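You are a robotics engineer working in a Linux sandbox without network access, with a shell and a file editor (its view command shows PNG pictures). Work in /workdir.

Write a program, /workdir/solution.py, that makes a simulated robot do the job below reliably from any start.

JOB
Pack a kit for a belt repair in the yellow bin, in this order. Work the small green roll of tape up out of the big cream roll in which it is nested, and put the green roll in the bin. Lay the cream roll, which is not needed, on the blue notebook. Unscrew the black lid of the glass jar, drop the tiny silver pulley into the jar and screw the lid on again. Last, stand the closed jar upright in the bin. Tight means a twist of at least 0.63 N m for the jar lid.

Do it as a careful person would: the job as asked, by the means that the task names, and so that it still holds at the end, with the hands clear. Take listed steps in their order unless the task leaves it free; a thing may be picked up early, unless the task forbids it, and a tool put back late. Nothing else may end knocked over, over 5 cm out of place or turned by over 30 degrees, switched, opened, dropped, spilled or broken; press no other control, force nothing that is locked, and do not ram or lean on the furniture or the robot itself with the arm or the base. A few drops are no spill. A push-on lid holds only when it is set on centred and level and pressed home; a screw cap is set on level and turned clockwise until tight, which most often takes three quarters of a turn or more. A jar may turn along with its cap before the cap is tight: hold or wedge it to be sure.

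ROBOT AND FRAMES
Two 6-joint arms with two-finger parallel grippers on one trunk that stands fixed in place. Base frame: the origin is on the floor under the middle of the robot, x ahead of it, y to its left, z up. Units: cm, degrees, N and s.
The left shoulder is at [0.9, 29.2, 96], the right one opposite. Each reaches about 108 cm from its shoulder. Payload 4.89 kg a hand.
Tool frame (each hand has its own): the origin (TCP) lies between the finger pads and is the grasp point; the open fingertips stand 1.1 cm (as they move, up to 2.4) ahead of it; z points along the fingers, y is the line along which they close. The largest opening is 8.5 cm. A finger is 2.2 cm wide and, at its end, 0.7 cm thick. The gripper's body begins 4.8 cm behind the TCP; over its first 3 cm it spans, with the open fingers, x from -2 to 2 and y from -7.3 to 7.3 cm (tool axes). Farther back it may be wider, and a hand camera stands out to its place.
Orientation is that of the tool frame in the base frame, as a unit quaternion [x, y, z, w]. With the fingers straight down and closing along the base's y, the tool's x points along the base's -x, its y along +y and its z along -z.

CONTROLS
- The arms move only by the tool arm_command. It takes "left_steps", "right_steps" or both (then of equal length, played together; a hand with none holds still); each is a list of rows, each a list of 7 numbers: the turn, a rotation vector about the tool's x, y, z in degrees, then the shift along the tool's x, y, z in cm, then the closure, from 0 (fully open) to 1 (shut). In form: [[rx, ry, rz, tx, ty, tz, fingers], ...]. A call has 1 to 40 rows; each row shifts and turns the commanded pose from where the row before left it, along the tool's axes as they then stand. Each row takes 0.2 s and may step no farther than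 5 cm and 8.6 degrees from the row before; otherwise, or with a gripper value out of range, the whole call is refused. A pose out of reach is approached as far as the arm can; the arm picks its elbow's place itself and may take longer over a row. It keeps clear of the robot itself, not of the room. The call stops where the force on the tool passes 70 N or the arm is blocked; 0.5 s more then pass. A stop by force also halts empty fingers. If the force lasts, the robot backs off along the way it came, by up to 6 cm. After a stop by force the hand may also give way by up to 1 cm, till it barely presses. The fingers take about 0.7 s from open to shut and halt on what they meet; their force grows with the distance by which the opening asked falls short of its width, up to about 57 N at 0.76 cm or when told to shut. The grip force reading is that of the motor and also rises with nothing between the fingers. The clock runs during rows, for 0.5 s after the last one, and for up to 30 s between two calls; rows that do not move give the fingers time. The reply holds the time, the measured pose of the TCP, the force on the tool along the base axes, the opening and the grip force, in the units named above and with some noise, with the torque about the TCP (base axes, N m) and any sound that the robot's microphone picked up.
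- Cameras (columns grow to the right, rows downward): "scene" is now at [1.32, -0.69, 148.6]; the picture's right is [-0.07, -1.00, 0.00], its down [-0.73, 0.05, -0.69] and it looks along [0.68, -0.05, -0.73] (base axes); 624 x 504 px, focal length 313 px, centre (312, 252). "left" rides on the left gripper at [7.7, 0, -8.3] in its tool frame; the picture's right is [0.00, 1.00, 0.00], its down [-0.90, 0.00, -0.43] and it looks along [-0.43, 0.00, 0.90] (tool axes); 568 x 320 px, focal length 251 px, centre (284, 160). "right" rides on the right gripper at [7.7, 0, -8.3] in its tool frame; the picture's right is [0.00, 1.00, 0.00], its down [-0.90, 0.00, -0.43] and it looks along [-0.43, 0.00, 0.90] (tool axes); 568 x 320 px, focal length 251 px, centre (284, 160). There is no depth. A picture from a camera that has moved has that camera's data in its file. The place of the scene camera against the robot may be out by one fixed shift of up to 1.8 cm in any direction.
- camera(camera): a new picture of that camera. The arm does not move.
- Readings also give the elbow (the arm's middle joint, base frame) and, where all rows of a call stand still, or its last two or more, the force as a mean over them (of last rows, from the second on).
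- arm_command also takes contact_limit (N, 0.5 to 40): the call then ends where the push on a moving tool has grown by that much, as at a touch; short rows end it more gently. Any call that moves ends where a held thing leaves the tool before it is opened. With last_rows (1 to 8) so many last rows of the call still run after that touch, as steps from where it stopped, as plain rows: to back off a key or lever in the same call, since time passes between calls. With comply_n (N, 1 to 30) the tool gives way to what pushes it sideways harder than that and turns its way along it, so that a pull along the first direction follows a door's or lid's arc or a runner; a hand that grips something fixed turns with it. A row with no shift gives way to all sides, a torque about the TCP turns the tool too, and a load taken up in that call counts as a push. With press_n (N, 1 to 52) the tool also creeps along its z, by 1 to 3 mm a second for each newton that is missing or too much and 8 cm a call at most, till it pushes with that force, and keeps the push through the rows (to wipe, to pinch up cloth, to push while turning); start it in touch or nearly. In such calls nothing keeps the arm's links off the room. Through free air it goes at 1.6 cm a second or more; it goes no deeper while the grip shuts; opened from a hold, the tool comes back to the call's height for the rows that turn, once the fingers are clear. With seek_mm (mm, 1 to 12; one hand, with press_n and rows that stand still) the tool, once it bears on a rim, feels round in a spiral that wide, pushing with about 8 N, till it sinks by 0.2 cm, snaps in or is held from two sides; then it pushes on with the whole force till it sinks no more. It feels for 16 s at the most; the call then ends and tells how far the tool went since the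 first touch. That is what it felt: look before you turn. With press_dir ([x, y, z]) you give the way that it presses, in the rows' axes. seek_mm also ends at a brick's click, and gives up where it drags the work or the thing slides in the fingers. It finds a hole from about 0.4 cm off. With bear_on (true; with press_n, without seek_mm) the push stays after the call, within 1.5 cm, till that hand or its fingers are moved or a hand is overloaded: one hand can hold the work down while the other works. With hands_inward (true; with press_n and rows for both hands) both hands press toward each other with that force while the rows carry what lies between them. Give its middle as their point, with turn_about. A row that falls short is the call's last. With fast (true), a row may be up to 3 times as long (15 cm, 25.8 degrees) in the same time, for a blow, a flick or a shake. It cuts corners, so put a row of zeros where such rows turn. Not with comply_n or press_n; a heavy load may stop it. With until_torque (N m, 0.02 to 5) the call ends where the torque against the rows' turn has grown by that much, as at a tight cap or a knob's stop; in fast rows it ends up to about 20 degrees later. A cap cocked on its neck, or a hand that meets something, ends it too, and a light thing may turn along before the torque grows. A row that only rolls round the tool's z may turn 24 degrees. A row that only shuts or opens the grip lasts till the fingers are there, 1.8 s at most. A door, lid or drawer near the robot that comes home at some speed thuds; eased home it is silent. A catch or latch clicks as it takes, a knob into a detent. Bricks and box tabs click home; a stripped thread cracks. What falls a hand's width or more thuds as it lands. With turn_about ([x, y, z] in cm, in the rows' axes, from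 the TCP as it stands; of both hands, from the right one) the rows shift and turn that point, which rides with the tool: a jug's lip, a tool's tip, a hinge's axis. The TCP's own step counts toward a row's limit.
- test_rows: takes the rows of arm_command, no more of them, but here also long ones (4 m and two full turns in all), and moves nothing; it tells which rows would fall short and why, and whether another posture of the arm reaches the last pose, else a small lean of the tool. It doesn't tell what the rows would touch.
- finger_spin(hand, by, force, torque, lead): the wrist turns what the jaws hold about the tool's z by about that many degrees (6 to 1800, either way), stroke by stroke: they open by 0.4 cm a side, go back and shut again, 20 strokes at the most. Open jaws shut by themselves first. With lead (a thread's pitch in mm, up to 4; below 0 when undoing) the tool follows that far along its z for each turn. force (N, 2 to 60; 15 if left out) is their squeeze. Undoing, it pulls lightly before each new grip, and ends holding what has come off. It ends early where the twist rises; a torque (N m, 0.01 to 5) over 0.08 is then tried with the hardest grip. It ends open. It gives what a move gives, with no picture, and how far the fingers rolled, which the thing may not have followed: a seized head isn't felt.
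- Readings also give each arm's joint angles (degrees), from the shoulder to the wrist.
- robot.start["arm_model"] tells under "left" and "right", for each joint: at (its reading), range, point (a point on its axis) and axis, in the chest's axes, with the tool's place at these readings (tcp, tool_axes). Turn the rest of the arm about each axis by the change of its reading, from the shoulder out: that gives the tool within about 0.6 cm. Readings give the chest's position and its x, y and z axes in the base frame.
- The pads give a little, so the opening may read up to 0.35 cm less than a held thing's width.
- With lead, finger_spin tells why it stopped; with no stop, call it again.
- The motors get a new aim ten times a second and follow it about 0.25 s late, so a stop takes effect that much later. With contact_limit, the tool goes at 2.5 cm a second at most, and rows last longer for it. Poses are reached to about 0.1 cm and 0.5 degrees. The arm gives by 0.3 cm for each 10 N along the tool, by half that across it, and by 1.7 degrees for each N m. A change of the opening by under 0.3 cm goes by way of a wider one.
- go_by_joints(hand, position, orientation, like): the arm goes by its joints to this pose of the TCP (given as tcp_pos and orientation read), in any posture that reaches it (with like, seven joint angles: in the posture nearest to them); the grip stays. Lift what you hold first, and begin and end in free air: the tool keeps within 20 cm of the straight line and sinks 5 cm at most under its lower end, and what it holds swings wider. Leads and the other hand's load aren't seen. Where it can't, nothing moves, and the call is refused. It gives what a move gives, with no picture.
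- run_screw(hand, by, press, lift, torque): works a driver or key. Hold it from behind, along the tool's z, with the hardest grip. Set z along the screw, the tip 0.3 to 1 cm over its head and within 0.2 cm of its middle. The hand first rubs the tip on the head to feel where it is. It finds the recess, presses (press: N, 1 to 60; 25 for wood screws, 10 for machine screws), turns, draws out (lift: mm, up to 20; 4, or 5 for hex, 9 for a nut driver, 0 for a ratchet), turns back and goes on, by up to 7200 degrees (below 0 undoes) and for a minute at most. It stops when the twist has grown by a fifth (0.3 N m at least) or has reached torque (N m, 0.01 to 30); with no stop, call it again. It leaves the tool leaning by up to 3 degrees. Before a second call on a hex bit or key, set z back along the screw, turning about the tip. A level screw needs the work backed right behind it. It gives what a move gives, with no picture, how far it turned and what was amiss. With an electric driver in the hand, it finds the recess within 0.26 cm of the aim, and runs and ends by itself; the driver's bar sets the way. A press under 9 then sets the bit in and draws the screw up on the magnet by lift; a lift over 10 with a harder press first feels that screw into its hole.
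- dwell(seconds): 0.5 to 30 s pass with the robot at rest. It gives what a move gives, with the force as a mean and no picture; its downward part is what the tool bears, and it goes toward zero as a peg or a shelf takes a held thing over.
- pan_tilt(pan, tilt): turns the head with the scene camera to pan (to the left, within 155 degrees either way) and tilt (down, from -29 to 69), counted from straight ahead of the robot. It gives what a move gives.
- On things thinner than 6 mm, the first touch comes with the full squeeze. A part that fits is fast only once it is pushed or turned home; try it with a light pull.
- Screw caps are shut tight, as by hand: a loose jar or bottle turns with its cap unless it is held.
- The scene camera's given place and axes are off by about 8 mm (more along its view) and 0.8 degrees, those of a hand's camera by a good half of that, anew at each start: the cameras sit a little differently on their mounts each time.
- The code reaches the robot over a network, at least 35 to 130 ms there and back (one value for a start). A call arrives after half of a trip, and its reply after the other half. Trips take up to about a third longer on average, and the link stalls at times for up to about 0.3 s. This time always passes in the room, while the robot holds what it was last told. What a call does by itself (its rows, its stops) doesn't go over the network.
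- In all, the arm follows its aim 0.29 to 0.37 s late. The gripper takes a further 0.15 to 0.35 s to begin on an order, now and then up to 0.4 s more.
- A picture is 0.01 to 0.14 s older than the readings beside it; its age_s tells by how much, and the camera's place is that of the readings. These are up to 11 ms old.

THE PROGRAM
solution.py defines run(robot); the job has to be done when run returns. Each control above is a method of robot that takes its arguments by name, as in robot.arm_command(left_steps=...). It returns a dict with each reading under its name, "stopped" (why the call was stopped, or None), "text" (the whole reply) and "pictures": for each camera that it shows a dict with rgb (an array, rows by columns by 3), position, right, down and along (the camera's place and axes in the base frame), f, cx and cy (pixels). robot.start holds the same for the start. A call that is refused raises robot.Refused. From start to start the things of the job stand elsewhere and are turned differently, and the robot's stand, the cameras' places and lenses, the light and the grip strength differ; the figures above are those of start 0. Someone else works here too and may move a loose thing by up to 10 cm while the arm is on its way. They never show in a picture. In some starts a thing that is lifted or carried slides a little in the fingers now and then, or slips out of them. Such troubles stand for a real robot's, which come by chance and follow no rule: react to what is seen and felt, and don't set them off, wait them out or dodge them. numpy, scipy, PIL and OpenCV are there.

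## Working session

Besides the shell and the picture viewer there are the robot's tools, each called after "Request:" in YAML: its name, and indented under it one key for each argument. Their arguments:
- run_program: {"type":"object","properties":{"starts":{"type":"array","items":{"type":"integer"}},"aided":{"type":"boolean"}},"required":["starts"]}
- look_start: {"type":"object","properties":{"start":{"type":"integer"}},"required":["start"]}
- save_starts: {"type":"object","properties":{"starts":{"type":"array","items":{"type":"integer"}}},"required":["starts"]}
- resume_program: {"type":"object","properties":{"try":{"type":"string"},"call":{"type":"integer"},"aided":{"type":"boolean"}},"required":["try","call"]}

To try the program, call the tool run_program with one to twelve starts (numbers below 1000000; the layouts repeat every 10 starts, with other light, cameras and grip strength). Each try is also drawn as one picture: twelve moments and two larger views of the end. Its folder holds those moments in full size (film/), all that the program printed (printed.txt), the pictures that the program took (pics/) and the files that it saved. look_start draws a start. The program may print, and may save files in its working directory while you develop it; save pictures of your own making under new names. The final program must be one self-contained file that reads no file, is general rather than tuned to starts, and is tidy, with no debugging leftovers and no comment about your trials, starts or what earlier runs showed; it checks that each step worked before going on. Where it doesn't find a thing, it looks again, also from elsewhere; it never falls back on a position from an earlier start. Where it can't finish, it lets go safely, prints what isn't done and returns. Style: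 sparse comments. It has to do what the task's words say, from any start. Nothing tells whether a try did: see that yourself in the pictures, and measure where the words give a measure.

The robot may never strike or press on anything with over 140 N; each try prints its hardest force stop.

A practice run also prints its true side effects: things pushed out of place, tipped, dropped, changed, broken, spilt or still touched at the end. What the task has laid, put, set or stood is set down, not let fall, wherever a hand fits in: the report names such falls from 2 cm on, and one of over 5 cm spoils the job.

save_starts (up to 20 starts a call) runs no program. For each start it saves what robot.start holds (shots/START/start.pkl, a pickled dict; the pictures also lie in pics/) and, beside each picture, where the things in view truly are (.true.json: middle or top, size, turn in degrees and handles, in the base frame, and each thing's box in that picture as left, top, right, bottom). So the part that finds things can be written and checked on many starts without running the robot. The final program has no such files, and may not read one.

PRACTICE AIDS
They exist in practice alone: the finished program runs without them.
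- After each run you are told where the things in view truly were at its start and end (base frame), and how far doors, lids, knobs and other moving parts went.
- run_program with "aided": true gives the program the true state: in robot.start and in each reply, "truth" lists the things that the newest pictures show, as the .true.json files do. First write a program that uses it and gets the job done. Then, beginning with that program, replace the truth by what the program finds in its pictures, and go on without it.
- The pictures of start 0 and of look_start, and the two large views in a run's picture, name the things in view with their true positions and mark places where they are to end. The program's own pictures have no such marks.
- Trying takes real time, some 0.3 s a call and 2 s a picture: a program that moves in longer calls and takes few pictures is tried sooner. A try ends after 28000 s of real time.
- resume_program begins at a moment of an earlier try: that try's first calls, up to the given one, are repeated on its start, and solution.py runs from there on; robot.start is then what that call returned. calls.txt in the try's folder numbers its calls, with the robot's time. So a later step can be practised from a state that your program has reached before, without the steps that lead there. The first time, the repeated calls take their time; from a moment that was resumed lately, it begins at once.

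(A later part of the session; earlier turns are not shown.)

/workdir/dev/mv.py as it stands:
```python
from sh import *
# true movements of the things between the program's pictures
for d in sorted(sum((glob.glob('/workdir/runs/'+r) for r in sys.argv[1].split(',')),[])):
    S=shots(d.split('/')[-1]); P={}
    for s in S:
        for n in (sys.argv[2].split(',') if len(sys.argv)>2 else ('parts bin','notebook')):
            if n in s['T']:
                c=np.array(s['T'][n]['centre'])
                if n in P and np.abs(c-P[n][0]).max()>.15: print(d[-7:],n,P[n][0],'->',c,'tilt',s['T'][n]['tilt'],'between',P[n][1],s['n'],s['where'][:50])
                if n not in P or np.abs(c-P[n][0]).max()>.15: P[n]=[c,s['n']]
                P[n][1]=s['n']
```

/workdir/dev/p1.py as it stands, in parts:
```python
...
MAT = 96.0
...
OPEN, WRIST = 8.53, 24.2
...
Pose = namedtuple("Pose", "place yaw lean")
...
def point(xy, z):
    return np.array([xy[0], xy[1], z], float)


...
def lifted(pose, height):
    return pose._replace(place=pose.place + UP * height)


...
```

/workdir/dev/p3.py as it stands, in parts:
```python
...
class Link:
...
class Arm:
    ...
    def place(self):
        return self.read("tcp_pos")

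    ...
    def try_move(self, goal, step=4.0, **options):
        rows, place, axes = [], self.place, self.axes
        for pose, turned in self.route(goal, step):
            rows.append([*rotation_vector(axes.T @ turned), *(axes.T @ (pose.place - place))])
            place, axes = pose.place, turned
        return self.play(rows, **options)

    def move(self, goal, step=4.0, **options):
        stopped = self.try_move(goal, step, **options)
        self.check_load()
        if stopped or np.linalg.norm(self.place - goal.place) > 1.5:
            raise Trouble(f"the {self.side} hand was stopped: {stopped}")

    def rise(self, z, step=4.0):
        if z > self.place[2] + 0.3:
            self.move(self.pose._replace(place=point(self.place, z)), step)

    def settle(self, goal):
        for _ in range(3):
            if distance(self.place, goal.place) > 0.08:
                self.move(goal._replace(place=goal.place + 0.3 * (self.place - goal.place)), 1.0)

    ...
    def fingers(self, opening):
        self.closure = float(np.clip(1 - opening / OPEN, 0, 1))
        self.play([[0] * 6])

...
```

```bash
cd /workdir; cat > dev/tr.sh <<'E'
#!/bin/sh
# tr.sh RUN PATTERN BEFORE AFTER : short log round a trouble
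grep -v "find \(bin\|notebook\|cream\) .*[^!]$" /workdir/runs/$1/log.txt | grep -m${5:-1} -B${3:-6} -A${4:-2} "$2" | sed 's/put_in_bin>//; s/deliver>//; s/look_down>//; s/stopped in//; s/  */ /g' | cut -c1-190
E
chmod +x dev/tr.sh; for s in 52 53; do echo == $s; dev/tr.sh 017_start$s "TROUBLE the jar left" 7 0; done; echo == 55; dev/tr.sh 017_start55 "TROUBLE the jar has slid" 7 14;  echo == 53; dev/tr.sh 017_start53 "TROUBLE the pulley is not seen" 14 24; cd dev; python3 mv.py 017_start53,017_start56 'belt pulley'
```

```text
== 52
215 pack_jar>take PIC right
 find jar near [44.71 -1.04 96. ] err [-0.09 -0.04] 
216 585s pack_jar>take>close_in>feel_to r [ 44.8 -0.92 104.32] F [-1.0, 0.3, -0.3] w 8.53 g 0.0 
217 586s pack_jar>take>close_in>settle r [ 44.67 -0.98 104.22] F [0.1, -0.5, -0.1] w 8.53 g 0.1 
218 590s pack_jar>take>close_in r [ 44.7 -1.14 101.83] F [-1.2, -0.9, 1.7] w 8.53 g 0.0 
219 592s pack_jar>take>fingers r [ 44.69 -1.1 102.06] F [-1.3, -1.2, 7.6] w 7.91 g 50.3 
220 596s pack_jar>carry>rise r [ 44.79 -1.15 116.47] F [0.3, 0.3, -0.2] w 0.0 g 40.8 row 10 (right hand): the held thing left the tool 
TROUBLE the jar left the fingers
== 53
253 pack_jar>take PIC right
 find jar near [50.13 18.13 96. ] err [0.03 0.03] 
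254 678s pack_jar>take>close_in>feel_to r [ 50.22 18.03 104.2 ] F [-0.7, 0.9, -0.4] w 8.57 g 0.1 
255 679s pack_jar>take>close_in>settle r [ 50.13 18.13 104.32] F [-0.1, 0.2, 1.0] w 8.57 g 0.0 
256 683s pack_jar>take>close_in r [ 50.12 18.12 101.76] F [-0.7, -0.4, 0.0] w 8.57 g 0.3 
257 685s pack_jar>take>fingers r [ 50.12 18.11 101.96] F [-0.5, 0.2, 4.2] w 8.11 g 48.6 
258 688s pack_jar>carry>rise r [ 50.13 18.08 108.51] F [1.6, -0.7, 4.4] w 0.0 g 36.4 row 7 (right hand): the held thing left the tool 
TROUBLE the jar left the fingers
== 55
218 pack_jar>take PIC right
 find jar near [55.72 12.36 96. ] err [ 0.02 -0.04] 
219 602s pack_jar>take>close_in>feel_to r [ 55.74 12.34 104.24] F [-0.8, -0.1, 0.7] w 8.54 g 0.1 
220 605s pack_jar>take>close_in r [ 55.67 12.33 101.81] F [-0.4, 0.0, 0.2] w 8.54 g 0.1 
221 607s pack_jar>take>fingers r [ 55.64 12.41 102.02] F [-1.0, 0.1, 3.8] w 7.98 g 46.4 
222 610s pack_jar>carry>rise r [ 55.72 12.29 104.12] F [0.3, -0.5, -2.3] w 7.98 g 46.0 
223 613s pack_jar>carry r [ 62.16 -1.25 104.42] F [-0.8, 2.2, 7.1] w 7.38 g 42.6 
TROUBLE the jar has slid down in the fingers
224 recover PIC right
225 616s recover>put_aside>carry>rise r [ 62.26 -1.22 108.73] F [-0.5, 0.3, -2.4] w 6.76 g 45.3 
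226 619s recover>put_aside>carry r [ 61.86 -1.15 108.96] F [-0.2, -0.9, -1.9] w 6.76 g 45.0 
227 621s recover>put_aside>set_down>touch_down r [ 61.9 -1.02 107.26] F [-0.8, 0.0, -2.1] w 6.76 g 45.0 
228 625s recover>put_aside>set_down>touch_down r [ 61.94 -1.2 105.65] F [0.2, 0.1, -1.2] w 6.76 g 44.9 
229 627s recover>put_aside>set_down>touch_down r [ 61.84 -1.2 105.19] F [-1.0, 0.4, -1.6] w 6.76 g 44.6 row 8 (right hand): touch 
230 629s recover>put_aside>set_down>withdraw>let_go>fingers r [ 61.84 -1.2 105.2 ] F [0.2, 0.2, 0.1] w 8.5 g 0.1 
231 631s recover>put_aside>set_down>withdraw>rise r [ 61.87 -1.19 113.01] F [-0.2, 0.4, -0.5] w 8.5 g 0.2 
232 636s pack_jar>locate>travel r [ 69.94 -21.31 122.05] F [0.0, -1.2, 0.3] w 8.5 g 0.0 
233 pack_jar>locate>look_down PIC right
 find jar [62.56 -1.18 96. ] err [ 0.06 -0.18] 
234 644s pack_jar>locate>travel r [ 61.84 -7.12 122.46] F [-0.3, 0.1, 0.3] w 8.5 g 0.1 
235 pack_jar>locate>look_down PIC right
 find jar [62.58 -1.11 96. ] err [ 0.08 -0.11] 
== 53
149 382s drop_pulley>take>close_in>fingers l [ 67.67 15.74 117.07] F [-0.8, -0.1, -0.7] w 3.43 g 0.0 
150 389s drop_pulley>take>close_in>feel_to l [ 67.97 15.62 101.08] F [0.6, 0.6, 0.4] w 3.43 g 0.1 
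151 391s drop_pulley>take>close_in>settle l [ 67.85 15.72 101.09] F [0.2, -1.0, 0.3] w 3.43 g 0.1 
152 394s drop_pulley>take>close_in l [67.85 15.72 98.64] F [0.1, -0.6, -0.3] w 3.43 g 0.1 
153 396s drop_pulley>take>fingers l [67.85 15.72 98.64] F [0.2, 0.7, -0.1] w 1.56 g 49.9 
154 398s drop_pulley>carry>rise l [ 67.85 15.64 111.24] F [0.1, -0.7, -0.1] w 1.56 g 49.8 
155 402s drop_pulley>carry l [ 49.94 18.06 111.24] F [-0.3, 0.4, 0.0] w 1.56 g 49.7 
156 405s drop_pulley>feel_to l [ 49.85 18.04 105.5 ] F [-0.1, 0.5, 0.3] w 1.56 g 49.5 
157 406s drop_pulley>withdraw>let_go>fingers l [ 49.85 18.03 105.5 ] F [-0.2, 0.1, 0.3] w 2.28 g 0.1 
158 408s drop_pulley>withdraw>rise l [ 49.99 18.08 112.9 ] F [0.9, -0.4, 0.1] w 2.28 g 0.1 
159 410s drop_pulley>withdraw>fingers l [ 49.99 18.07 112.9 ] F [-0.9, -0.3, 1.1] w 8.51 g 0.0 
160 412s drop_pulley>sees_pulley_in_jar>travel>rise l [ 49.99 18.07 117. ] F [-1.1, 0.1, 0.4] w 8.51 g 0.1 
161 414s drop_pulley>sees_pulley_in_jar>travel l [ 55.74 17.98 117.09] F [-0.4, 0.6, -0.5] w 8.51 g 0.0 
162 drop_pulley>sees_pulley_in_jar>look_down PIC left
TROUBLE the pulley is not seen in the jar
163 415s recover>withdraw>let_go>fingers l [ 55.74 17.98 117.1 ] F [0.5, 0.2, 0.2] w 8.51 g 0.0 
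164 417s drop_pulley>sees_pulley_in_jar>travel l [ 55.71 18.09 116.95] F [-0.5, 0.6, -0.4] w 8.51 g 0.1 
165 drop_pulley>sees_pulley_in_jar>look_down PIC left
166 422s drop_pulley>release_jar>park l [ 31.22 33.17 136.32] F [-0.4, -0.2, -0.8] w 8.51 g 0.1 
167 423s drop_pulley>release_jar>park l [ 31.2 34.27 136.1 ] F [0.5, 0.7, 0.7] w 8.51 g 0.0 
168 425s drop_pulley>release_jar>fingers r [ 50.08 18.12 102.07] F [-0.4, 0.2, -0.5] w 8.54 g 0.0 
169 427s drop_pulley>release_jar r [ 43.58 14.33 102.04] F [0.1, 0.4, 0.5] w 8.54 g 0.0 
170 430s drop_pulley>release_jar>rise r [ 43.55 14.38 128.11] F [-0.4, -0.1, 0.1] w 8.54 g 0.1 
171 435s drop_pulley>release_jar>swing r [ 30.8 -33.95 136.15] F [-0.6, -0.6, 0.6] w 8.54 g 0.0 
172 437s drop_pulley>locate>travel l [ 31.23 33.5 136.14] F [-0.4, -0.1, 0.6] w 8.51 g 0.1 
173 440s drop_pulley>locate>travel l [ 55.59 17.82 122.19] F [0.2, 0.5, 0.0] w 8.51 g 0.1 
174 drop_pulley>locate>look_down PIC left
 find jar [50.01 18.1 96. ] err [ 0.01 -0. ] 
175 444s drop_pulley>locate>travel l [ 55.77 18.03 122.39] F [-0.7, -0.1, 0.2] w 8.51 g 0.0 
176 drop_pulley>locate>look_down PIC left
 find jar [50. 18.1 96. ] err [ 0. -0.] 
 find pulley None [49.7, 18.1, 97.2]
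177 450s drop_pulley>locate>travel l [ 49.87 12.23 122.32] F [0.0, -1.5, -0.7] w 8.51 g 0.1 
178 drop_pulley>locate>look_down PIC left
 find jar [50.03 18.08 96. ] err [ 0.03 -0.02] 
 find pulley None [49.7, 18.1, 97.2]
179 457s drop_pulley>locate>travel l [ 63.36 26.12 122.4 ] F [0.3, 0.7, -0.2] w 8.51 g 0.0 
180 drop_pulley>locate>look_down PIC left
 find jar [50.13 18.1 96. ] err [0.13 0. ] 
start53 belt pulley [67.7 15.7 96.8] -> [49.7 18.1 97.2] tilt 0 between 148 162 drop_pulley>sees_pulley_in_jar>look_down
start53 belt pulley [49.7 18.1 97.2] -> [49.7 18.3 97.2] tilt 0 between 228 241 close_jar
start53 belt pulley [49.7 18.3 97.2] -> [48.7 19.4 97.2] tilt 0 between 253 262 pack_jar>locate>look_down
start53 belt pulley [48.7 19.4 97.2] -> [ 66.6 -12.9 111.7] tilt 0 between 266 276 pack_jar>put_in_bin>deliver>watch
start53 belt pulley [ 66.6 -12.9 111.7] -> [ 66.8 -12.6  97.6] tilt 0 between 277 284 pack_jar>put_in_bin>locate>look_down
start56 belt pulley [46.9 24.9 96.8] -> [51.3 21.4 96.8] tilt 0 between 134 144 drop_pulley>locate>look_down
start56 belt pulley [51.3 21.4 96.8] -> [ 52.8  14.6 109.6] tilt 0 between 173 183 drop_pulley
start56 belt pulley [ 52.8  14.6 109.6] -> [52.6 14.5 97.2] tilt 0 between 183 189 drop_pulley>sees_pulley_in_jar>look_down
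start56 belt pulley [52.6 14.5 97.2] -> [52.6 14.  97.2] tilt 0 between 217 228 close_jar
start56 belt pulley [52.6 14.  97.2] -> [ 65.9 -10.1 111.9] tilt 0 between 240 247 pack_jar>put_in_bin>deliver>watch
start56 belt pulley [ 65.9 -10.1 111.9] -> [ 66.1 -10.3  97.6] tilt 0 between 248 255 pack_jar>put_in_bin>locate>look_down
```

```bash
cd /workdir; grep "pack_jar>take" runs/017_start57/log.txt | cut -c1-140;  grep "pack_jar>take" runs/017_start52/log.txt | cut -c1-140 | head -3; cd dev; cat > x1.py <<'E'

def run(robot):
    np.set_printoptions(precision=2, suppress=True)
    link = Link(robot)
    link.readings = dict(robot.start, arm_model={s: {"point": [[0.9, 29.2 * k, 0]]} for s, k in (("left", 1), ("right", -1))})
    arm = Arm(link, "right")
    def jar():
        t = [t for t in robot.camera(camera="right")["truth"] if t["name"] == "wash jar"][0]
        return np.array(t["centre"]), t["yaw"], t["tilt"]
    yaw0 = arm.pose.yaw
    for k in range(12):
        c, yaw, tilt = jar()
        if tilt: break
        pose = Pose(point(c, MAT + 6.1), yaw0 + 7 * (k % 6), 0)
        arm.move(lifted(pose, 11)); arm.move(lifted(pose, 2.5), 2); arm.settle(lifted(pose, 2.5)); arm.move(pose, .3)
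        arm.fingers(0); out = [arm.opening]
        for goal in (lifted(pose, 5), lifted(pose, 3)._replace(place=pose.place + [0, -5, 3]), lifted(pose, 3), lifted(pose, 0.9)):
            stopped = arm.try_move(goal, 2.5); out.append(arm.opening)
            if stopped or arm.opening < 7.5: break
        else:
            arm.try_move(lifted(pose, -0.6), .15, contact_limit=4)
        print(k, yaw, out, arm.place[2], stopped)
        arm.fingers(OPEN); arm.rise(113, 2.5)
E
cat p1.py p2.py p3.py x1.py > ../solution.py
```

```text
190 523s pack_jar>take>travel r [ 46.35   6.02 112.99] F [-1.1, 0.5, -0.3] w 8.53 g 0.1  
191 pack_jar>take PIC right
192 528s pack_jar>take>close_in>feel_to r [ 46.37   6.03 104.35] F [-0.2, 0.4, 0.7] w 8.53 g 0.0  
193 531s pack_jar>take>close_in r [ 46.38   6.04 101.8 ] F [-0.4, -0.6, -0.2] w 8.53 g 0.0  
194 533s pack_jar>take>fingers r [ 46.38   6.06 101.95] F [-0.4, -0.5, 5.7] w 8.11 g 43.8  
214 580s pack_jar>take>travel r [ 44.64  -1.04 112.93] F [-0.1, 0.6, -0.2] w 8.53 g 0.0  
215 pack_jar>take PIC right
216 585s pack_jar>take>close_in>feel_to r [ 44.8   -0.92 104.32] F [-1.0, 0.3, -0.3] w 8.53 g 0.0  
```

Request:
resume_program:
  try: "017_start57"
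  call: 190
  aided: true

```text
start 57: the program ran to its end; ended at 819 s after 148 calls; force stops 0; side effects: none; picture: runs/018_start57/film.png
truly, at the start (base frame, cm): insulating tape middle [52.0, -0.6, 96.9], turned 180.0 degrees; parts bin middle [60.5, -22.9, 102.2], turned 98.0 degrees; masking tape middle [52.0, -0.6, 97.2], turned 180.0 degrees; notebook middle [72.4, 2.3, 96.6], turned -148.0 degrees; wash jar middle [60.2, 19.2, 100.9], turned 15.0 degrees; belt pulley middle [49.1, 16.1, 96.8], turned -77.0 degrees; motor bin top [60.5, -22.9, 96.4], turned 98.0 degrees; jar lid middle [60.2, 19.2, 105.4], turned 15.0 degrees; top tool chest drawer middle [51.7, -10.0, 87.2], slid to 0.0 (shut 0.0, open 37.5)
truly, at the end (base frame, cm): insulating tape middle [67.8, -22.1, 97.3], turned 138.0 degrees; parts bin middle [60.5, -22.9, 102.2], turned 98.0 degrees; masking tape middle [72.4, 2.2, 98.4], turned 103.0 degrees; notebook middle [72.4, 2.3, 96.6], turned -148.0 degrees; wash jar middle [46.0, 5.8, 100.9], turned -16.0 degrees; belt pulley middle [45.8, 5.9, 97.2], turned -14.0 degrees; jar lid middle [46.0, 5.8, 105.4], turned -114.0 degrees; top tool chest drawer middle [51.7, -10.0, 87.2], slid to 0.0 (shut 0.0, open 37.5); second tool chest drawer middle [51.7, -10.0, 77.9], slid to 0.0 (shut 0.0, open 37.5)
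truly, parts that move: top tool chest drawer slides from 0 (shut) to 375 (open) mm: 0 at the start, 0 to 0 on the way, 0 at the end; second tool chest drawer slides from 0 (shut) to 375 (open) mm: 0 at the start, 0 to 0 on the way, 0 at the end; third tool chest drawer slides from 0 (shut) to 375 (open) mm: 0 at the start, 0 to 0 on the way, 0 at the end; fourth tool chest drawer slides from 0 (shut) to 375 (open) mm: 0 at the start, 0 to 0 on the way, 0 at the end
0 -15.0 [7.93, 7.93, 7.93, 7.93, 7.93] 102.19 None
1 -15.0 [7.96, 7.96, 7.96, 7.96, 7.96] 102.21 None
2 -15.0 [7.82, 7.82, 7.82, 7.82, 7.82] 102.23 None
3 -16.0 [7.73, 7.73, 7.73, 7.73, 7.73] 102.22 None
4 -16.0 [7.91, 7.91, 7.91, 7.91, 7.91] 102.14 None
5 -16.0 [7.93, 7.93, 7.93, 7.93, 7.93] 102.16 None
6 -16.0 [7.91, 7.91, 7.91, 7.91, 7.91] 102.19 None
7 -16.0 [7.92, 7.92, 7.92, 7.92, 7.92] 102.14 None
8 -16.0 [7.84, 7.84, 7.84, 7.84, 7.84] 102.21 None
9 -16.0 [7.75, 7.75, 7.75, 7.75, 7.75] 102.25 None
10 -16.0 [7.91, 7.91, 7.91, 7.91, 7.91] 102.17 None
11 -16.0 [7.98, 7.98, 7.98, 7.98, 7.98] 102.09 None
```

```bash
cd /workdir; grep "pack_jar>take>travel" runs/017_start53/log.txt runs/017_start55/log.txt runs/016_start37/log.txt | cut -c1-140; cd dev; cat > x1.py <<'E'

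def run(robot):
    np.set_printoptions(precision=2, suppress=True)
    link = Link(robot)
    link.readings = dict(robot.start, arm_model={s: {"point": [[0.9, 29.2 * k, 0]]} for s, k in (("left", 1), ("right", -1))})
    arm = Arm(link, "right")
    def jar():
        t = [t for t in robot.camera(camera="right")["truth"] if t["name"] == "wash jar"][0]
        return np.array(t["centre"]), t["yaw"], t["tilt"]
    yaw0 = arm.pose.yaw
    home = jar()[0]
    for k in range(10):
        c, yaw, tilt = jar()
        if tilt: break
        h = 6.2 if k % 2 else 10.2
        pose = Pose(point(c, MAT + h), yaw0, 0)
        arm.move(lifted(pose, 17 - h)); arm.move(lifted(pose, 2.5), 2); arm.settle(lifted(pose, 2.5)); arm.move(pose, .3)
        arm.fingers(0); out = [arm.opening]; w = arm.opening
        pose = pose._replace(place=point(home, MAT + h))
        for goal in (lifted(pose, 4), pose._replace(place=pose.place + [0, -5, 4]), lifted(pose, 4)):
            stopped = arm.try_move(goal, 1.5); j = jar()
            out.append("w %.2f slid %.2f tilt %d" % (arm.opening, arm.place[2] - j[0][2] - (h - 4.9), j[2]))
            if stopped or arm.opening < w - 1.5: break
        else:
            arm.try_move(lifted(pose, -0.6), .3, contact_limit=4)
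        print(k, h, out, stopped)
        arm.fingers(OPEN); arm.rise(113, 2.5)
E
cat p1.py p2.py p3.py x1.py > ../solution.py
```

```text
runs/017_start53/log.txt:252 673s pack_jar>take>travel r [ 50.21  18.26 113.05] F [-0.2, 0.3, 0.2] w 8.57 g 0.0  
runs/017_start53/log.txt:265 707s pack_jar>take>travel r [ 49.42  19.58 113.11] F [-0.1, -0.2, 0.7] w 8.52 g 0.1  
runs/017_start55/log.txt:217 597s pack_jar>take>travel r [ 55.88  12.45 112.96] F [-0.3, 0.2, 0.1] w 8.54 g 0.1  
runs/017_start55/log.txt:236 649s pack_jar>take>travel r [ 62.56  -1.16 112.97] F [0.2, -0.1, -0.3] w 8.5 g 0.1  
runs/016_start37/log.txt:196 526s pack_jar>take>travel r [ 46.19   5.96 113.14] F [0.3, 0.9, 0.3] w 8.54 g 0.1  
runs/016_start37/log.txt:208 558s pack_jar>take>travel r [ 46.2    6.24 112.93] F [0.0, 0.4, 0.1] w 8.52 g 0.1  
```

Request:
resume_program:
  try: "017_start52"
  call: 214
  aided: true

```text
start 52: the program ran to its end; ended at 836 s after 141 calls; force stops 0; side effects: none; picture: runs/019_start52/film.png
truly, at the start (base frame, cm): insulating tape middle [48.5, -9.9, 96.9], turned 180.0 degrees; parts bin middle [57.0, -23.8, 102.2], turned -90.0 degrees; masking tape middle [53.7, -0.8, 97.2], turned 180.0 degrees; notebook middle [71.7, 8.8, 96.6], turned -163.0 degrees; wash jar middle [65.9, 28.0, 100.9], turned -73.0 degrees; belt pulley middle [42.0, -14.7, 96.8], turned 26.0 degrees; motor bin top [57.0, -23.8, 96.4], turned -90.0 degrees; jar lid middle [65.9, 28.0, 105.4], turned -73.0 degrees
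truly, at the end (base frame, cm): insulating tape middle [49.7, -23.9, 97.3], turned 79.0 degrees; parts bin middle [57.0, -23.8, 102.2], turned -90.0 degrees; masking tape middle [71.9, 8.9, 98.4], turned 129.0 degrees; notebook middle [71.7, 8.8, 96.6], turned -163.0 degrees; wash jar middle [44.5, -0.9, 100.9], turned -132.0 degrees; belt pulley middle [43.5, 1.6, 97.2], turned 39.0 degrees; motor bin top [57.0, -23.8, 96.4], turned -90.0 degrees; jar lid middle [43.3, 9.1, 96.7], turned 20.0 degrees; top tool chest drawer middle [51.7, 0.0, 87.2], slid to 0.0 (shut 0.0, open 37.5); second tool chest drawer middle [51.7, 0.0, 77.9], slid to 0.0 (shut 0.0, open 37.5)
truly, parts that move: top tool chest drawer slides from 0 (shut) to 375 (open) mm: 0 at the start, 0 to 0 on the way, 0 at the end; second tool chest drawer slides from 0 (shut) to 375 (open) mm: 0 at the start, 0 to 0 on the way, 0 at the end; third tool chest drawer slides from 0 (shut) to 375 (open) mm: 0 at the start, 0 to 0 on the way, 0 at the end; fourth tool chest drawer slides from 0 (shut) to 375 (open) mm: 0 at the start, 0 to 0 on the way, 0 at the end
0 10.2 [6.95, 'w 6.69 slid 0.87 tilt 15', 'w 6.69 slid 1.00 tilt 14', 'w 6.69 slid 1.00 tilt 14'] None
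1 6.2 [7.99, 'w 7.99 slid -0.00 tilt 1', 'w 7.99 slid -0.03 tilt 0', 'w 7.99 slid -0.06 tilt 0'] None
2 10.2 [6.16, 'w 6.16 slid -0.04 tilt 0', 'w 6.16 slid 0.02 tilt 0', 'w 6.16 slid -0.00 tilt 0'] None
3 6.2 [7.85, 'w 7.85 slid 0.04 tilt 1', 'w 7.85 slid 0.09 tilt 0', 'w 7.85 slid 0.06 tilt 0'] None
4 10.2 [6.18, 'w 6.18 slid 0.06 tilt 0', 'w 6.18 slid -0.02 tilt 1', 'w 6.18 slid -0.05 tilt 0'] None
5 6.2 [7.86, 'w 7.86 slid -0.03 tilt 1', 'w 7.86 slid 0.01 tilt 1', 'w 7.86 slid 0.01 tilt 0'] None
6 10.2 [6.08, 'w 6.08 slid 0.02 tilt 0', 'w 6.08 slid 0.12 tilt 0', 'w 6.08 slid 0.07 tilt 0'] None
7 6.2 [7.8, 'w 7.80 slid 0.01 tilt 0', 'w 7.80 slid 0.03 tilt 0', 'w 7.80 slid 0.04 tilt 0'] None
8 10.2 [6.08, 'w 6.08 slid 0.03 tilt 1', 'w 6.08 slid -0.06 tilt 0', 'w 6.08 slid -0.02 tilt 0'] None
9 6.2 [7.8, 'w 7.80 slid -0.00 tilt 0', 'w 7.80 slid 0.01 tilt 0', 'w 7.80 slid 0.01 tilt 0'] None
```

```bash
cd /workdir && dev/build.sh && wc -l solution.py dev/p*.py && cat dev/build.sh && cat dev/p1.py && ls
```

```text
1273 ../solution.py
  1273 solution.py
   113 dev/p1.py
    67 dev/p1_old.py
   273 dev/p2.py
   132 dev/p2_old.py
   201 dev/p3.py
   646 dev/p4.py
  2705 total
#!/bin/sh
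cd /workdir/dev
if [ "$1" = final ]; then cat p1.py p2.py p3.py p4.py > ../solution.py; else cat p1.py p2.py p3.py p4.py dbg.py > ../solution.py; fi
python3 -m py_compile ../solution.py && rm -rf ../__pycache__ && wc -l ../solution.py
"""Packs a belt repair kit: green roll into the bin, cream roll onto the notebook,
pulley into the jar, closed jar into the bin. Units: cm, degrees, N, N m."""
import copy
import itertools
from collections import namedtuple

import cv2
import numpy as np
from scipy.ndimage import binary_fill_holes, gaussian_filter, maximum_filter
from scipy.optimize import least_squares
from scipy.spatial.transform import Rotation

MAT = 96.0
TOP_SIZE = np.array([46.0, 68.0])
RADIUS = {"green": 3.1, "cream": 5.6, "jar": 4.0, "lid": 3.4, "pulley": 0.8}
HEIGHT = {"green": 1.9, "cream": 2.5, "jar": 10.1, "lid": 1.5, "pulley": 1.6, "bin": 12.5, "notebook": 1.2}
GREEN_CORE, CREAM_CORE, MOUTH_H = 1.93, 4.1, 9.8
RINGS = {"lid": [(3.4, 1.5)], "shut jar": [(3.4, 10.1)], "open jar": [(4.0, 6.8), (3.35, 8.2)]}
BIN_HALF, BIN_LIP, BIN_FLOOR = np.array([11.75, 7.5]), 6.5, 0.4
BOOK_HALF = np.array([7.25, 5.0])

OPEN, WRIST = 8.53, 24.2
CAMERA_AT = np.array([7.71, 0.0, -8.27])
CAMERA_AXES = np.array([[0, 1, 0], [-0.9026, 0, -0.4306], [-0.4306, 0, 0.9026]]).T
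UP = np.array([0.0, 0.0, 1.0])
CLEAR = 113.0
HOLD_Z, HOLD_LEAN, SIDEWAYS_JOINTS = 102.0, 86.0, (45, 10, 0, 110, 35, -105, 0)
LID_SEAT, TIGHT = MAT + 8.9, 0.9

Pose = namedtuple("Pose", "place yaw lean")
Grip = namedtuple("Grip", "thing opening squeeze widths aside height leans")
GRIPS = {
    "core": Grip("green", 0.0, 1.8, (0.3, 2.0), 0.0, 2.9, (0, -8, 8)),
    "green": Grip("green", 3.3, 0.0, (1.1, 2.3), 2.0, 2.55, (12,)),
    "cream": Grip("cream", 4.0, 0.0, (1.4, 2.6), 4.65, 2.65, (0, -10, 10)),
    "pulley": Grip("pulley", 3.5, 0.0, (0.7, 2.2), 0.0, 2.6, (0, -8, 8, -16, 16)),
    "lid": Grip("lid", OPEN, 0.0, (6.3, 7.1), 0.0, 1.9, (0,)),
    "cap": Grip("jar", OPEN, 0.0, (5.5, 7.5), 0.0, 10.4, (0,)),
    "jar": Grip("jar", OPEN, 0.0, (7.5, 8.15), 0.0, 5.75, (0,)),
}


class Trouble(Exception):
    pass


def point(xy, z):
    return np.array([xy[0], xy[1], z], float)


def heading(angle):
    a = np.radians(angle)
    return np.stack([np.cos(a), np.sin(a), 0 * a], -1)


def bearing(v):
    return np.degrees(np.arctan2(v[..., 1], v[..., 0]))


def wrap(angle):
    return (angle + 180) % 360 - 180


def distance(a, b):
    return np.hypot(a[..., 0] - b[..., 0], a[..., 1] - b[..., 1])


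def turn(vector):
    return Rotation.from_rotvec(vector, degrees=True).as_matrix()


def rotation_vector(matrix):
    return Rotation.from_matrix(matrix).as_rotvec(degrees=True)


def attitude(yaw, lean=0.0):
    """Fingers down, the camera looking toward yaw; lean swings the fingers to the camera's side."""
    return turn([0, 0, yaw]) @ np.diag([-1.0, 1.0, -1.0]) @ turn([0, lean, 0])


def lifted(pose, height):
    return pose._replace(place=pose.place + UP * height)


def tip_ahead(opening):
    return 2.4 - 1.3 * (opening / OPEN) ** 3


def circle(centre, radius, angles=np.arange(0.0, 360, 15)):
    return centre + np.asarray(radius)[..., None] * heading(angles)


def cylinder(foot, radius, height):
    return np.vstack([circle(foot, radius), circle(foot + UP * height, radius)])


def lattice(xs, ys, zs):
    return np.array(list(itertools.product(xs, ys, zs)), float)


def around(place, reach):
    return np.array([place[:2] - reach, place[:2] + reach])


def grid(area, step, z):
    xs, ys = (np.arange(area[0][i], area[1][i], step) for i in (0, 1))
    return np.stack(np.meshgrid(xs, ys, [z], indexing="ij"), -1)[:, :, 0]


def inside(points, area):
    return ((points[..., :2] >= area[0]) & (points[..., :2] <= area[1])).all(-1)


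dev
pics
runs
shots
solution.py
start0
v
```

```bash
cd /workdir && cat dev/p2.py
```

```text
def ramp(values, low, high):
    return np.clip((values - low) / (high - low), 0, 1).astype(np.float32)


def balanced(rgb):
    """Takes out the colour cast that the dull pixels show."""
    pixels = rgb[::4, ::4].reshape(-1, 3)
    dull = pixels[(np.ptp(pixels, axis=1) < 0.3 * pixels.max(1)) & (pixels.max(1) < 250)]
    return rgb / np.median(dull / dull.mean(1, keepdims=True), 0) if len(dull) > 200 else rgb


class View:
    """One picture with its camera, its colour features and the pixels that nothing known hides."""

    def __init__(self, picture, mount=np.zeros(6), opening=None):
        self.given = (np.array(picture["position"], float),
                      np.array([picture[k] for k in ("right", "down", "along")], float).T)
        self.f, self.middle = picture["f"], np.array([picture["cx"], picture["cy"]]) - 0.5
        self.remount(mount)
        r, g, b = cv2.split(balanced(cv2.GaussianBlur(picture["rgb"].astype(np.float32), (0, 0), 0.6)))
        self.grey = (r + g + b) / 3
        self.red = ramp((r - np.maximum(g, b)) / (r + 25), 0.3, 0.45) * ramp((r - g) / (g - b + 25).clip(1), 1, 1.5)
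        self.yellow = ramp((np.minimum(g, 1.1 * r) - b) / (g + 25), 0.3, 0.5) * ramp(r / (g + 1), 0.75, 0.9)
        self.green = ramp((g - np.maximum(r, b)) / (g + 25), 0.08, 0.22)
        self.blue = ramp((b - np.maximum(r, g)) / (b + 25), 0.15, 0.27)
        self.plain = 1 - np.maximum.reduce([self.red, self.yellow, self.green, self.blue])
        self.pale = self.plain * ramp(self.grey, 85, 135)
        self.shiny = self.plain * ramp(self.grey / (np.percentile(self.grey, 25) + 10), 1.3, 2.4)
        self.seen = np.ones(self.grey.shape, np.float32)
        if opening is not None:
            self.hide_fingers(opening)

    def remount(self, mount):
        origin, axes = self.given
        self.origin, self.axes = origin + axes @ mount[:3], axes @ turn(mount[3:])

    def paint(self, image, corners, value):
        """Fills the outline of a convex body."""
        ahead = corners[(corners - self.origin) @ self.axes[:, 2] > 0.5]
        if len(ahead) > 2:
            pixels = (self.project(ahead).clip(-4000, 4000) * 8).round().astype(np.int32)
            cv2.fillConvexPoly(image, cv2.convexHull(pixels), value, shift=3)

    def hide_fingers(self, opening):
        tool = self.given[1] @ CAMERA_AXES.T
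        tcp = self.given[0] - tool @ CAMERA_AT
        half, tip = opening / 2, tip_ahead(opening) + 0.2
        pad = lattice((-1.3, 1.3), (half - 0.25, half + 1.3), (tip, tip - 4))
        links = np.array([(x, y, z) for x in (-1.5, 1.5) for y, z in
                          ((half - 0.3, tip - 4), (half + 2.8, tip - 4.5), (7.4, -6.5), (min(half, 2.5), -6.5))])
        for side, part in itertools.product((-1, 1), (pad, links)):
            self.paint(self.seen, tcp + (part * [1, side, 1]) @ tool.T, 0)

    def without(self, bodies):
        view = copy.copy(self)
        hidden = np.zeros_like(self.seen)
        for corners in bodies:
            view.paint(hidden, corners, 1)
        view.seen = self.seen * (1 - cv2.dilate(hidden, np.ones((3, 3))))
        return view

    def project(self, points):
        local = (points - self.origin) @ self.axes
        return self.middle + self.f * local[..., :2] / np.maximum(local[..., 2:], 0.1)

    def on_plane(self, pixels, z):
        rays = (pixels - self.middle) / self.f @ self.axes[:, :2].T + self.axes[:, 2]
        return self.origin + rays * (z - self.origin[2]) / np.minimum(rays[..., 2:], -1e-3)

    def sample(self, points, *images):
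        uv = self.project(points).clip(-99, 9999).astype(np.float32)
        return [cv2.remap(image, uv[..., 0], uv[..., 1], cv2.INTER_LINEAR) for image in images]

    def scale(self, place):
        return self.f / np.linalg.norm(place - self.origin)


def correlate(image, kernel):
    return cv2.filter2D(image.astype(np.float32), -1, kernel.astype(np.float32), borderType=cv2.BORDER_CONSTANT)


def offsets(reach, step):
    n = int(reach / step) + 1
    x, y = np.mgrid[-n:n + 1, -n:n + 1] * step
    return x + 1j * y


def plan_view(views, feature, points):
    """A feature on a level grid, averaged over the views, and where it is seen."""
    total = weight = 0
    for view in views:
        seen, values = view.sample(points, view.seen, getattr(view, feature))
        total, weight = total + seen * values, weight + seen
    return total / np.maximum(weight, 1), weight.clip(0, 1)


def template_mean(plan, template, coverage):
    share = correlate(plan[1], template / template.sum())
    mean = correlate(plan[0], template / template.sum()) / np.maximum(share, 1e-3)
    return np.where(share > coverage, mean, np.nan)


def peak(score, points, area, least):
    score = np.where(inside(points, area), np.nan_to_num(score, nan=-1.0), -1)
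    index = np.unravel_index(score.argmax(), score.shape)
    return points[index].copy() if score[index] > least else None


def find_worktop(views):
    """Opposite corners of the red rim round the mat."""
    step, room = 0.3, np.array([[10, -90], [120, 90]])
    points = grid(room, step, MAT + 1.2)
    (red, seen), spot = plan_view(views, "red", points), offsets(TOP_SIZE[1] / 2 + 2, step)
    spread = np.minimum(cv2.dilate(2 * red, np.ones((9, 9))), seen), seen
    sides = [half + sign * v for half, v in zip(TOP_SIZE / 2, (spot.real, spot.imag)) for sign in (-1, 1)]
    depth = np.minimum.reduce(sides)
    score = -6 * template_mean((red, seen), depth > 3.5, 0.5)
    for side, (plan, share) in itertools.product(sides, ((spread, 0.2), ((red, seen), 0.1))):
        score += share * np.nan_to_num(template_mean(plan, (side == depth) & (np.abs(depth - 0.4) < 1), 0.15))
    middle = peak(score, points, room, 0.5)
    return None if middle is None else around(middle, TOP_SIZE / 2)


def find_ring(views, area, feature, z, inner, outer, least=0.4, step=0.15):
    """Centre of a level ring or disc that stands out in this feature."""
    points = grid(area + [[-outer - 2], [outer + 2]], step, z)
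    plan, radius = plan_view(views, feature, points), np.abs(offsets(outer + 2, step))
    beside = (radius < inner - 0.2) | ((radius > outer + 0.7) & (radius < outer + 1.8))
    score = template_mean(plan, (radius >= inner) & (radius < outer), 0.6) - template_mean(plan, beside, 0.4)
    return peak(score, points, area, least)


def find_pulley(views, area, ground):
    return find_ring(views, area, "shiny", ground + 0.9, 0, RADIUS["pulley"], least=0.55, step=0.1)


def outline_peaks(views, area, z, radius, smooth, step=0.12):
    """Scores and centres of the level circles that best follow the pictures' edges, however faint."""
    points = grid(area + [[-radius - 1], [radius + 1]], step, z)
    spot = offsets(radius + 0.5, step)
    band = np.exp(-0.5 * ((np.abs(spot) - radius) / step) ** 2)
    band /= band.sum()
    kernel = band * np.exp(-2j * np.angle(spot))
    edges = rough = weight = 0
    for view in views:
        clear = cv2.erode(view.seen, np.ones((5, 5)), borderValue=0)
        level = cv2.GaussianBlur(np.log(view.grey + 20), (0, 0), 0.7)
        seen, level, plain = view.sample(points, clear, level, view.plain)
        along_x, along_y = np.gradient(level, step)
        slope, seen = along_x + 1j * along_y, seen > 0.99
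        power = np.abs(slope) ** 2
        edges += seen * slope ** 2 / (power + 0.15 ** 2)
        rough += seen * (3 * power / (power + 0.6 ** 2) + 2 * (1 - plain))
        weight += seen
    score = correlate(edges.real, kernel.real) - correlate(edges.imag, kernel.imag)
    if smooth:
        face = np.abs(spot) < radius - 0.4
        score -= correlate(rough, face / face.sum())
    score = inside(points, area) * score / np.maximum(correlate(weight, band), 0.7)
    tops = (score == maximum_filter(score, 15)) & (score > 0.2)
    return sorted(zip(score[tops], points[tops]), key=lambda top: -top[0])[:4]


def rim_edges(view, centre, radius, reach, share, angles=np.arange(0.0, 360, 3)):
    """Pixels and strengths of the edges met on spokes across a level circle, and the spokes in view."""
    pitch = 0.25 / view.scale(centre)
    radii = radius + np.arange(-reach - 4 * pitch, reach + 4 * pitch, pitch)
    seen, grey = view.sample(circle(centre, radii[None, :], angles[:, None]), view.seen, view.grey)
    slope = np.abs(gaussian_filter(np.sqrt(grey), (1.5, 2.5), order=(0, 1), mode=("wrap", "nearest")))
    before, here, after = slope[:, :-2], slope[:, 1:-1], slope[:, 2:]
    clear = gaussian_filter(seen.min(1, keepdims=True), 1.5, mode="wrap") > 0.99
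    tops = clear & (here > before) & (here >= after) & (here > share * slope.max(1, keepdims=True))
    spoke, index = np.nonzero(tops)
    shift = (before - after)[tops] / (2 * (before - 2 * here + after)[tops])
    return view.project(circle(centre, radii[index + 1] + shift * pitch, angles[spoke])), here[tops], clear.sum()


def fit_rings(views, foot, rings, reach=0.55):
    """Score and exact foot of a round thing near the guess; rings are its edges' radii and heights."""
    points, score = grid(around(foot, reach), 0.025, foot[2]), 0
    for radius, height in rings:
        centre = foot + UP * height
        edges = [rim_edges(view, centre, radius, reach + 0.15, 0.1) for view in views]
        rim = np.vstack([view.on_plane(pixels, centre[2]) for view, (pixels, _, _) in zip(views, edges)])
        weights = ramp(np.concatenate([edge[1] for edge in edges]), 0.012, 0.035)
        off = distance(points[:, :, None], rim) - radius
        votes = np.max([np.exp(-0.5 * ((off - bias) / 0.05) ** 2) @ weights for bias in (-0.08, -0.04, 0, 0.04)], 0)
        score += votes / max(sum(edge[2] for edge in edges), 70) / len(rings)
    return score.max(), points.reshape(-1, 3)[score.argmax()]


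def find_rings(views, area, ground, rings, smooth):
    (radius, height), best = rings[0], (0.9, None)
    for rough, centre in outline_peaks(views, area, ground + height, radius, smooth):
        score, foot = fit_rings(views, point(centre, ground), rings)
        if rough + score > best[0]:
            best = rough + score, foot
    return best[1]


def fit_mount(views, centres):
    """The camera's true seat on the hand: the one for which all views agree on the cream roll's edge."""
    rims = [rim_edges(view, centre, RADIUS["cream"], 0.6, 0.9)[0] for view, centre in zip(views, centres)]
    if min(map(len, rims)) < 40:
        return None

    def misfit(p):
        parts = [p[:6], [3 * (p[8] - RADIUS["cream"]), 0.3 * p[9]]]
        for view, pixels in zip(views, rims):
            view.remount(p[:6])
            off = distance(view.on_plane(pixels, centres[0][2]), p[6:8]) - p[8]
            parts.append(off * view.scale(centres[0]) - p[9])
        return np.concatenate(parts)

    guess = least_squares(misfit, np.r_[np.zeros(6), centres[0][:2], RADIUS["cream"], 0]).x
    fit = least_squares(misfit, guess, loss="soft_l1", f_scale=0.3)
    return fit.x[:6] if np.abs(fit.fun[8:]).mean() < 0.3 else None


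def bin_faces():
    (a, b), top = BIN_HALF, HEIGHT["bin"]
    feet = lattice((0.3 - a, a - 0.3), (0.3 - b, b - 0.3), (0,))
    tops = lattice((-a, a), (-b, b), (top,))
    lip = lattice((-a,), (-b, b), (BIN_LIP,))
    return [np.vstack([feet, lip])] + [np.vstack([feet[k], tops[k]]) for k in ([0, 2], [1, 3], [2, 3])]


def notebook_faces():
    (a, b) = BOOK_HALF
    return [lattice((-a, a), (-b, b), (0.9, HEIGHT["notebook"]))]


def find_solid(views, area, feature, faces, guess=None):
    """Place and direction on the mat at which a model's outline covers the pixels of its colour."""
    points = grid(area, 0.5, MAT + 1)
    density = correlate(plan_view(views, feature, points)[0], np.abs(offsets(5, 0.5)) < 5)
    if density.max() < 10:
        return None
    middle = points[density > 0.7 * density.max()].mean(0)
    areas = [view.seen / view.scale(middle) ** 2 for view in views]
    gains = [(2 * binary_fill_holes(getattr(view, feature) > 0.5) - 1) * a for view, a in zip(views, areas)]

    def overlap(p, weights=gains):
        total = 0
        for view, weight in zip(views, weights):
            mask = np.zeros(weight.shape, np.uint8)
            for face in faces:
                view.paint(mask, point(p, MAT) + face @ turn([0, 0, p[2]]).T, 1)
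            total += weight[mask > 0].sum()
        return total

    def climb(p, sizes):
        score = overlap(p)
        for size in sizes:
            before = None
            while score != before:
                before = score
                for move in np.vstack([np.eye(3), -np.eye(3)]) @ turn([0, 0, -p[2]]) * size * [1, 1, 5]:
                    if (tried := overlap(p + move)) > score + 0.2 * size:
                        p, score = p + move, tried
        return score, p

    def best(starts, sizes):
        return max((climb(p, sizes) for p in starts), key=lambda fit: fit[0])

    fine = (0.7, 0.25, 0.1)
    rough = best(sorted((point(middle, angle) for angle in range(0, 360, 30)), key=overlap)[-4:], (2, 0.7))[1]
    score, fit = best([rough, rough + [0, 0, 180]], fine)
    if guess is not None and (kept := climb(guess, fine))[0] > 0.97 * score:
        score, fit = kept
    return (point(fit, MAT), wrap(fit[2])) if score > max(0.5 * overlap(fit, areas), 8) else None
```

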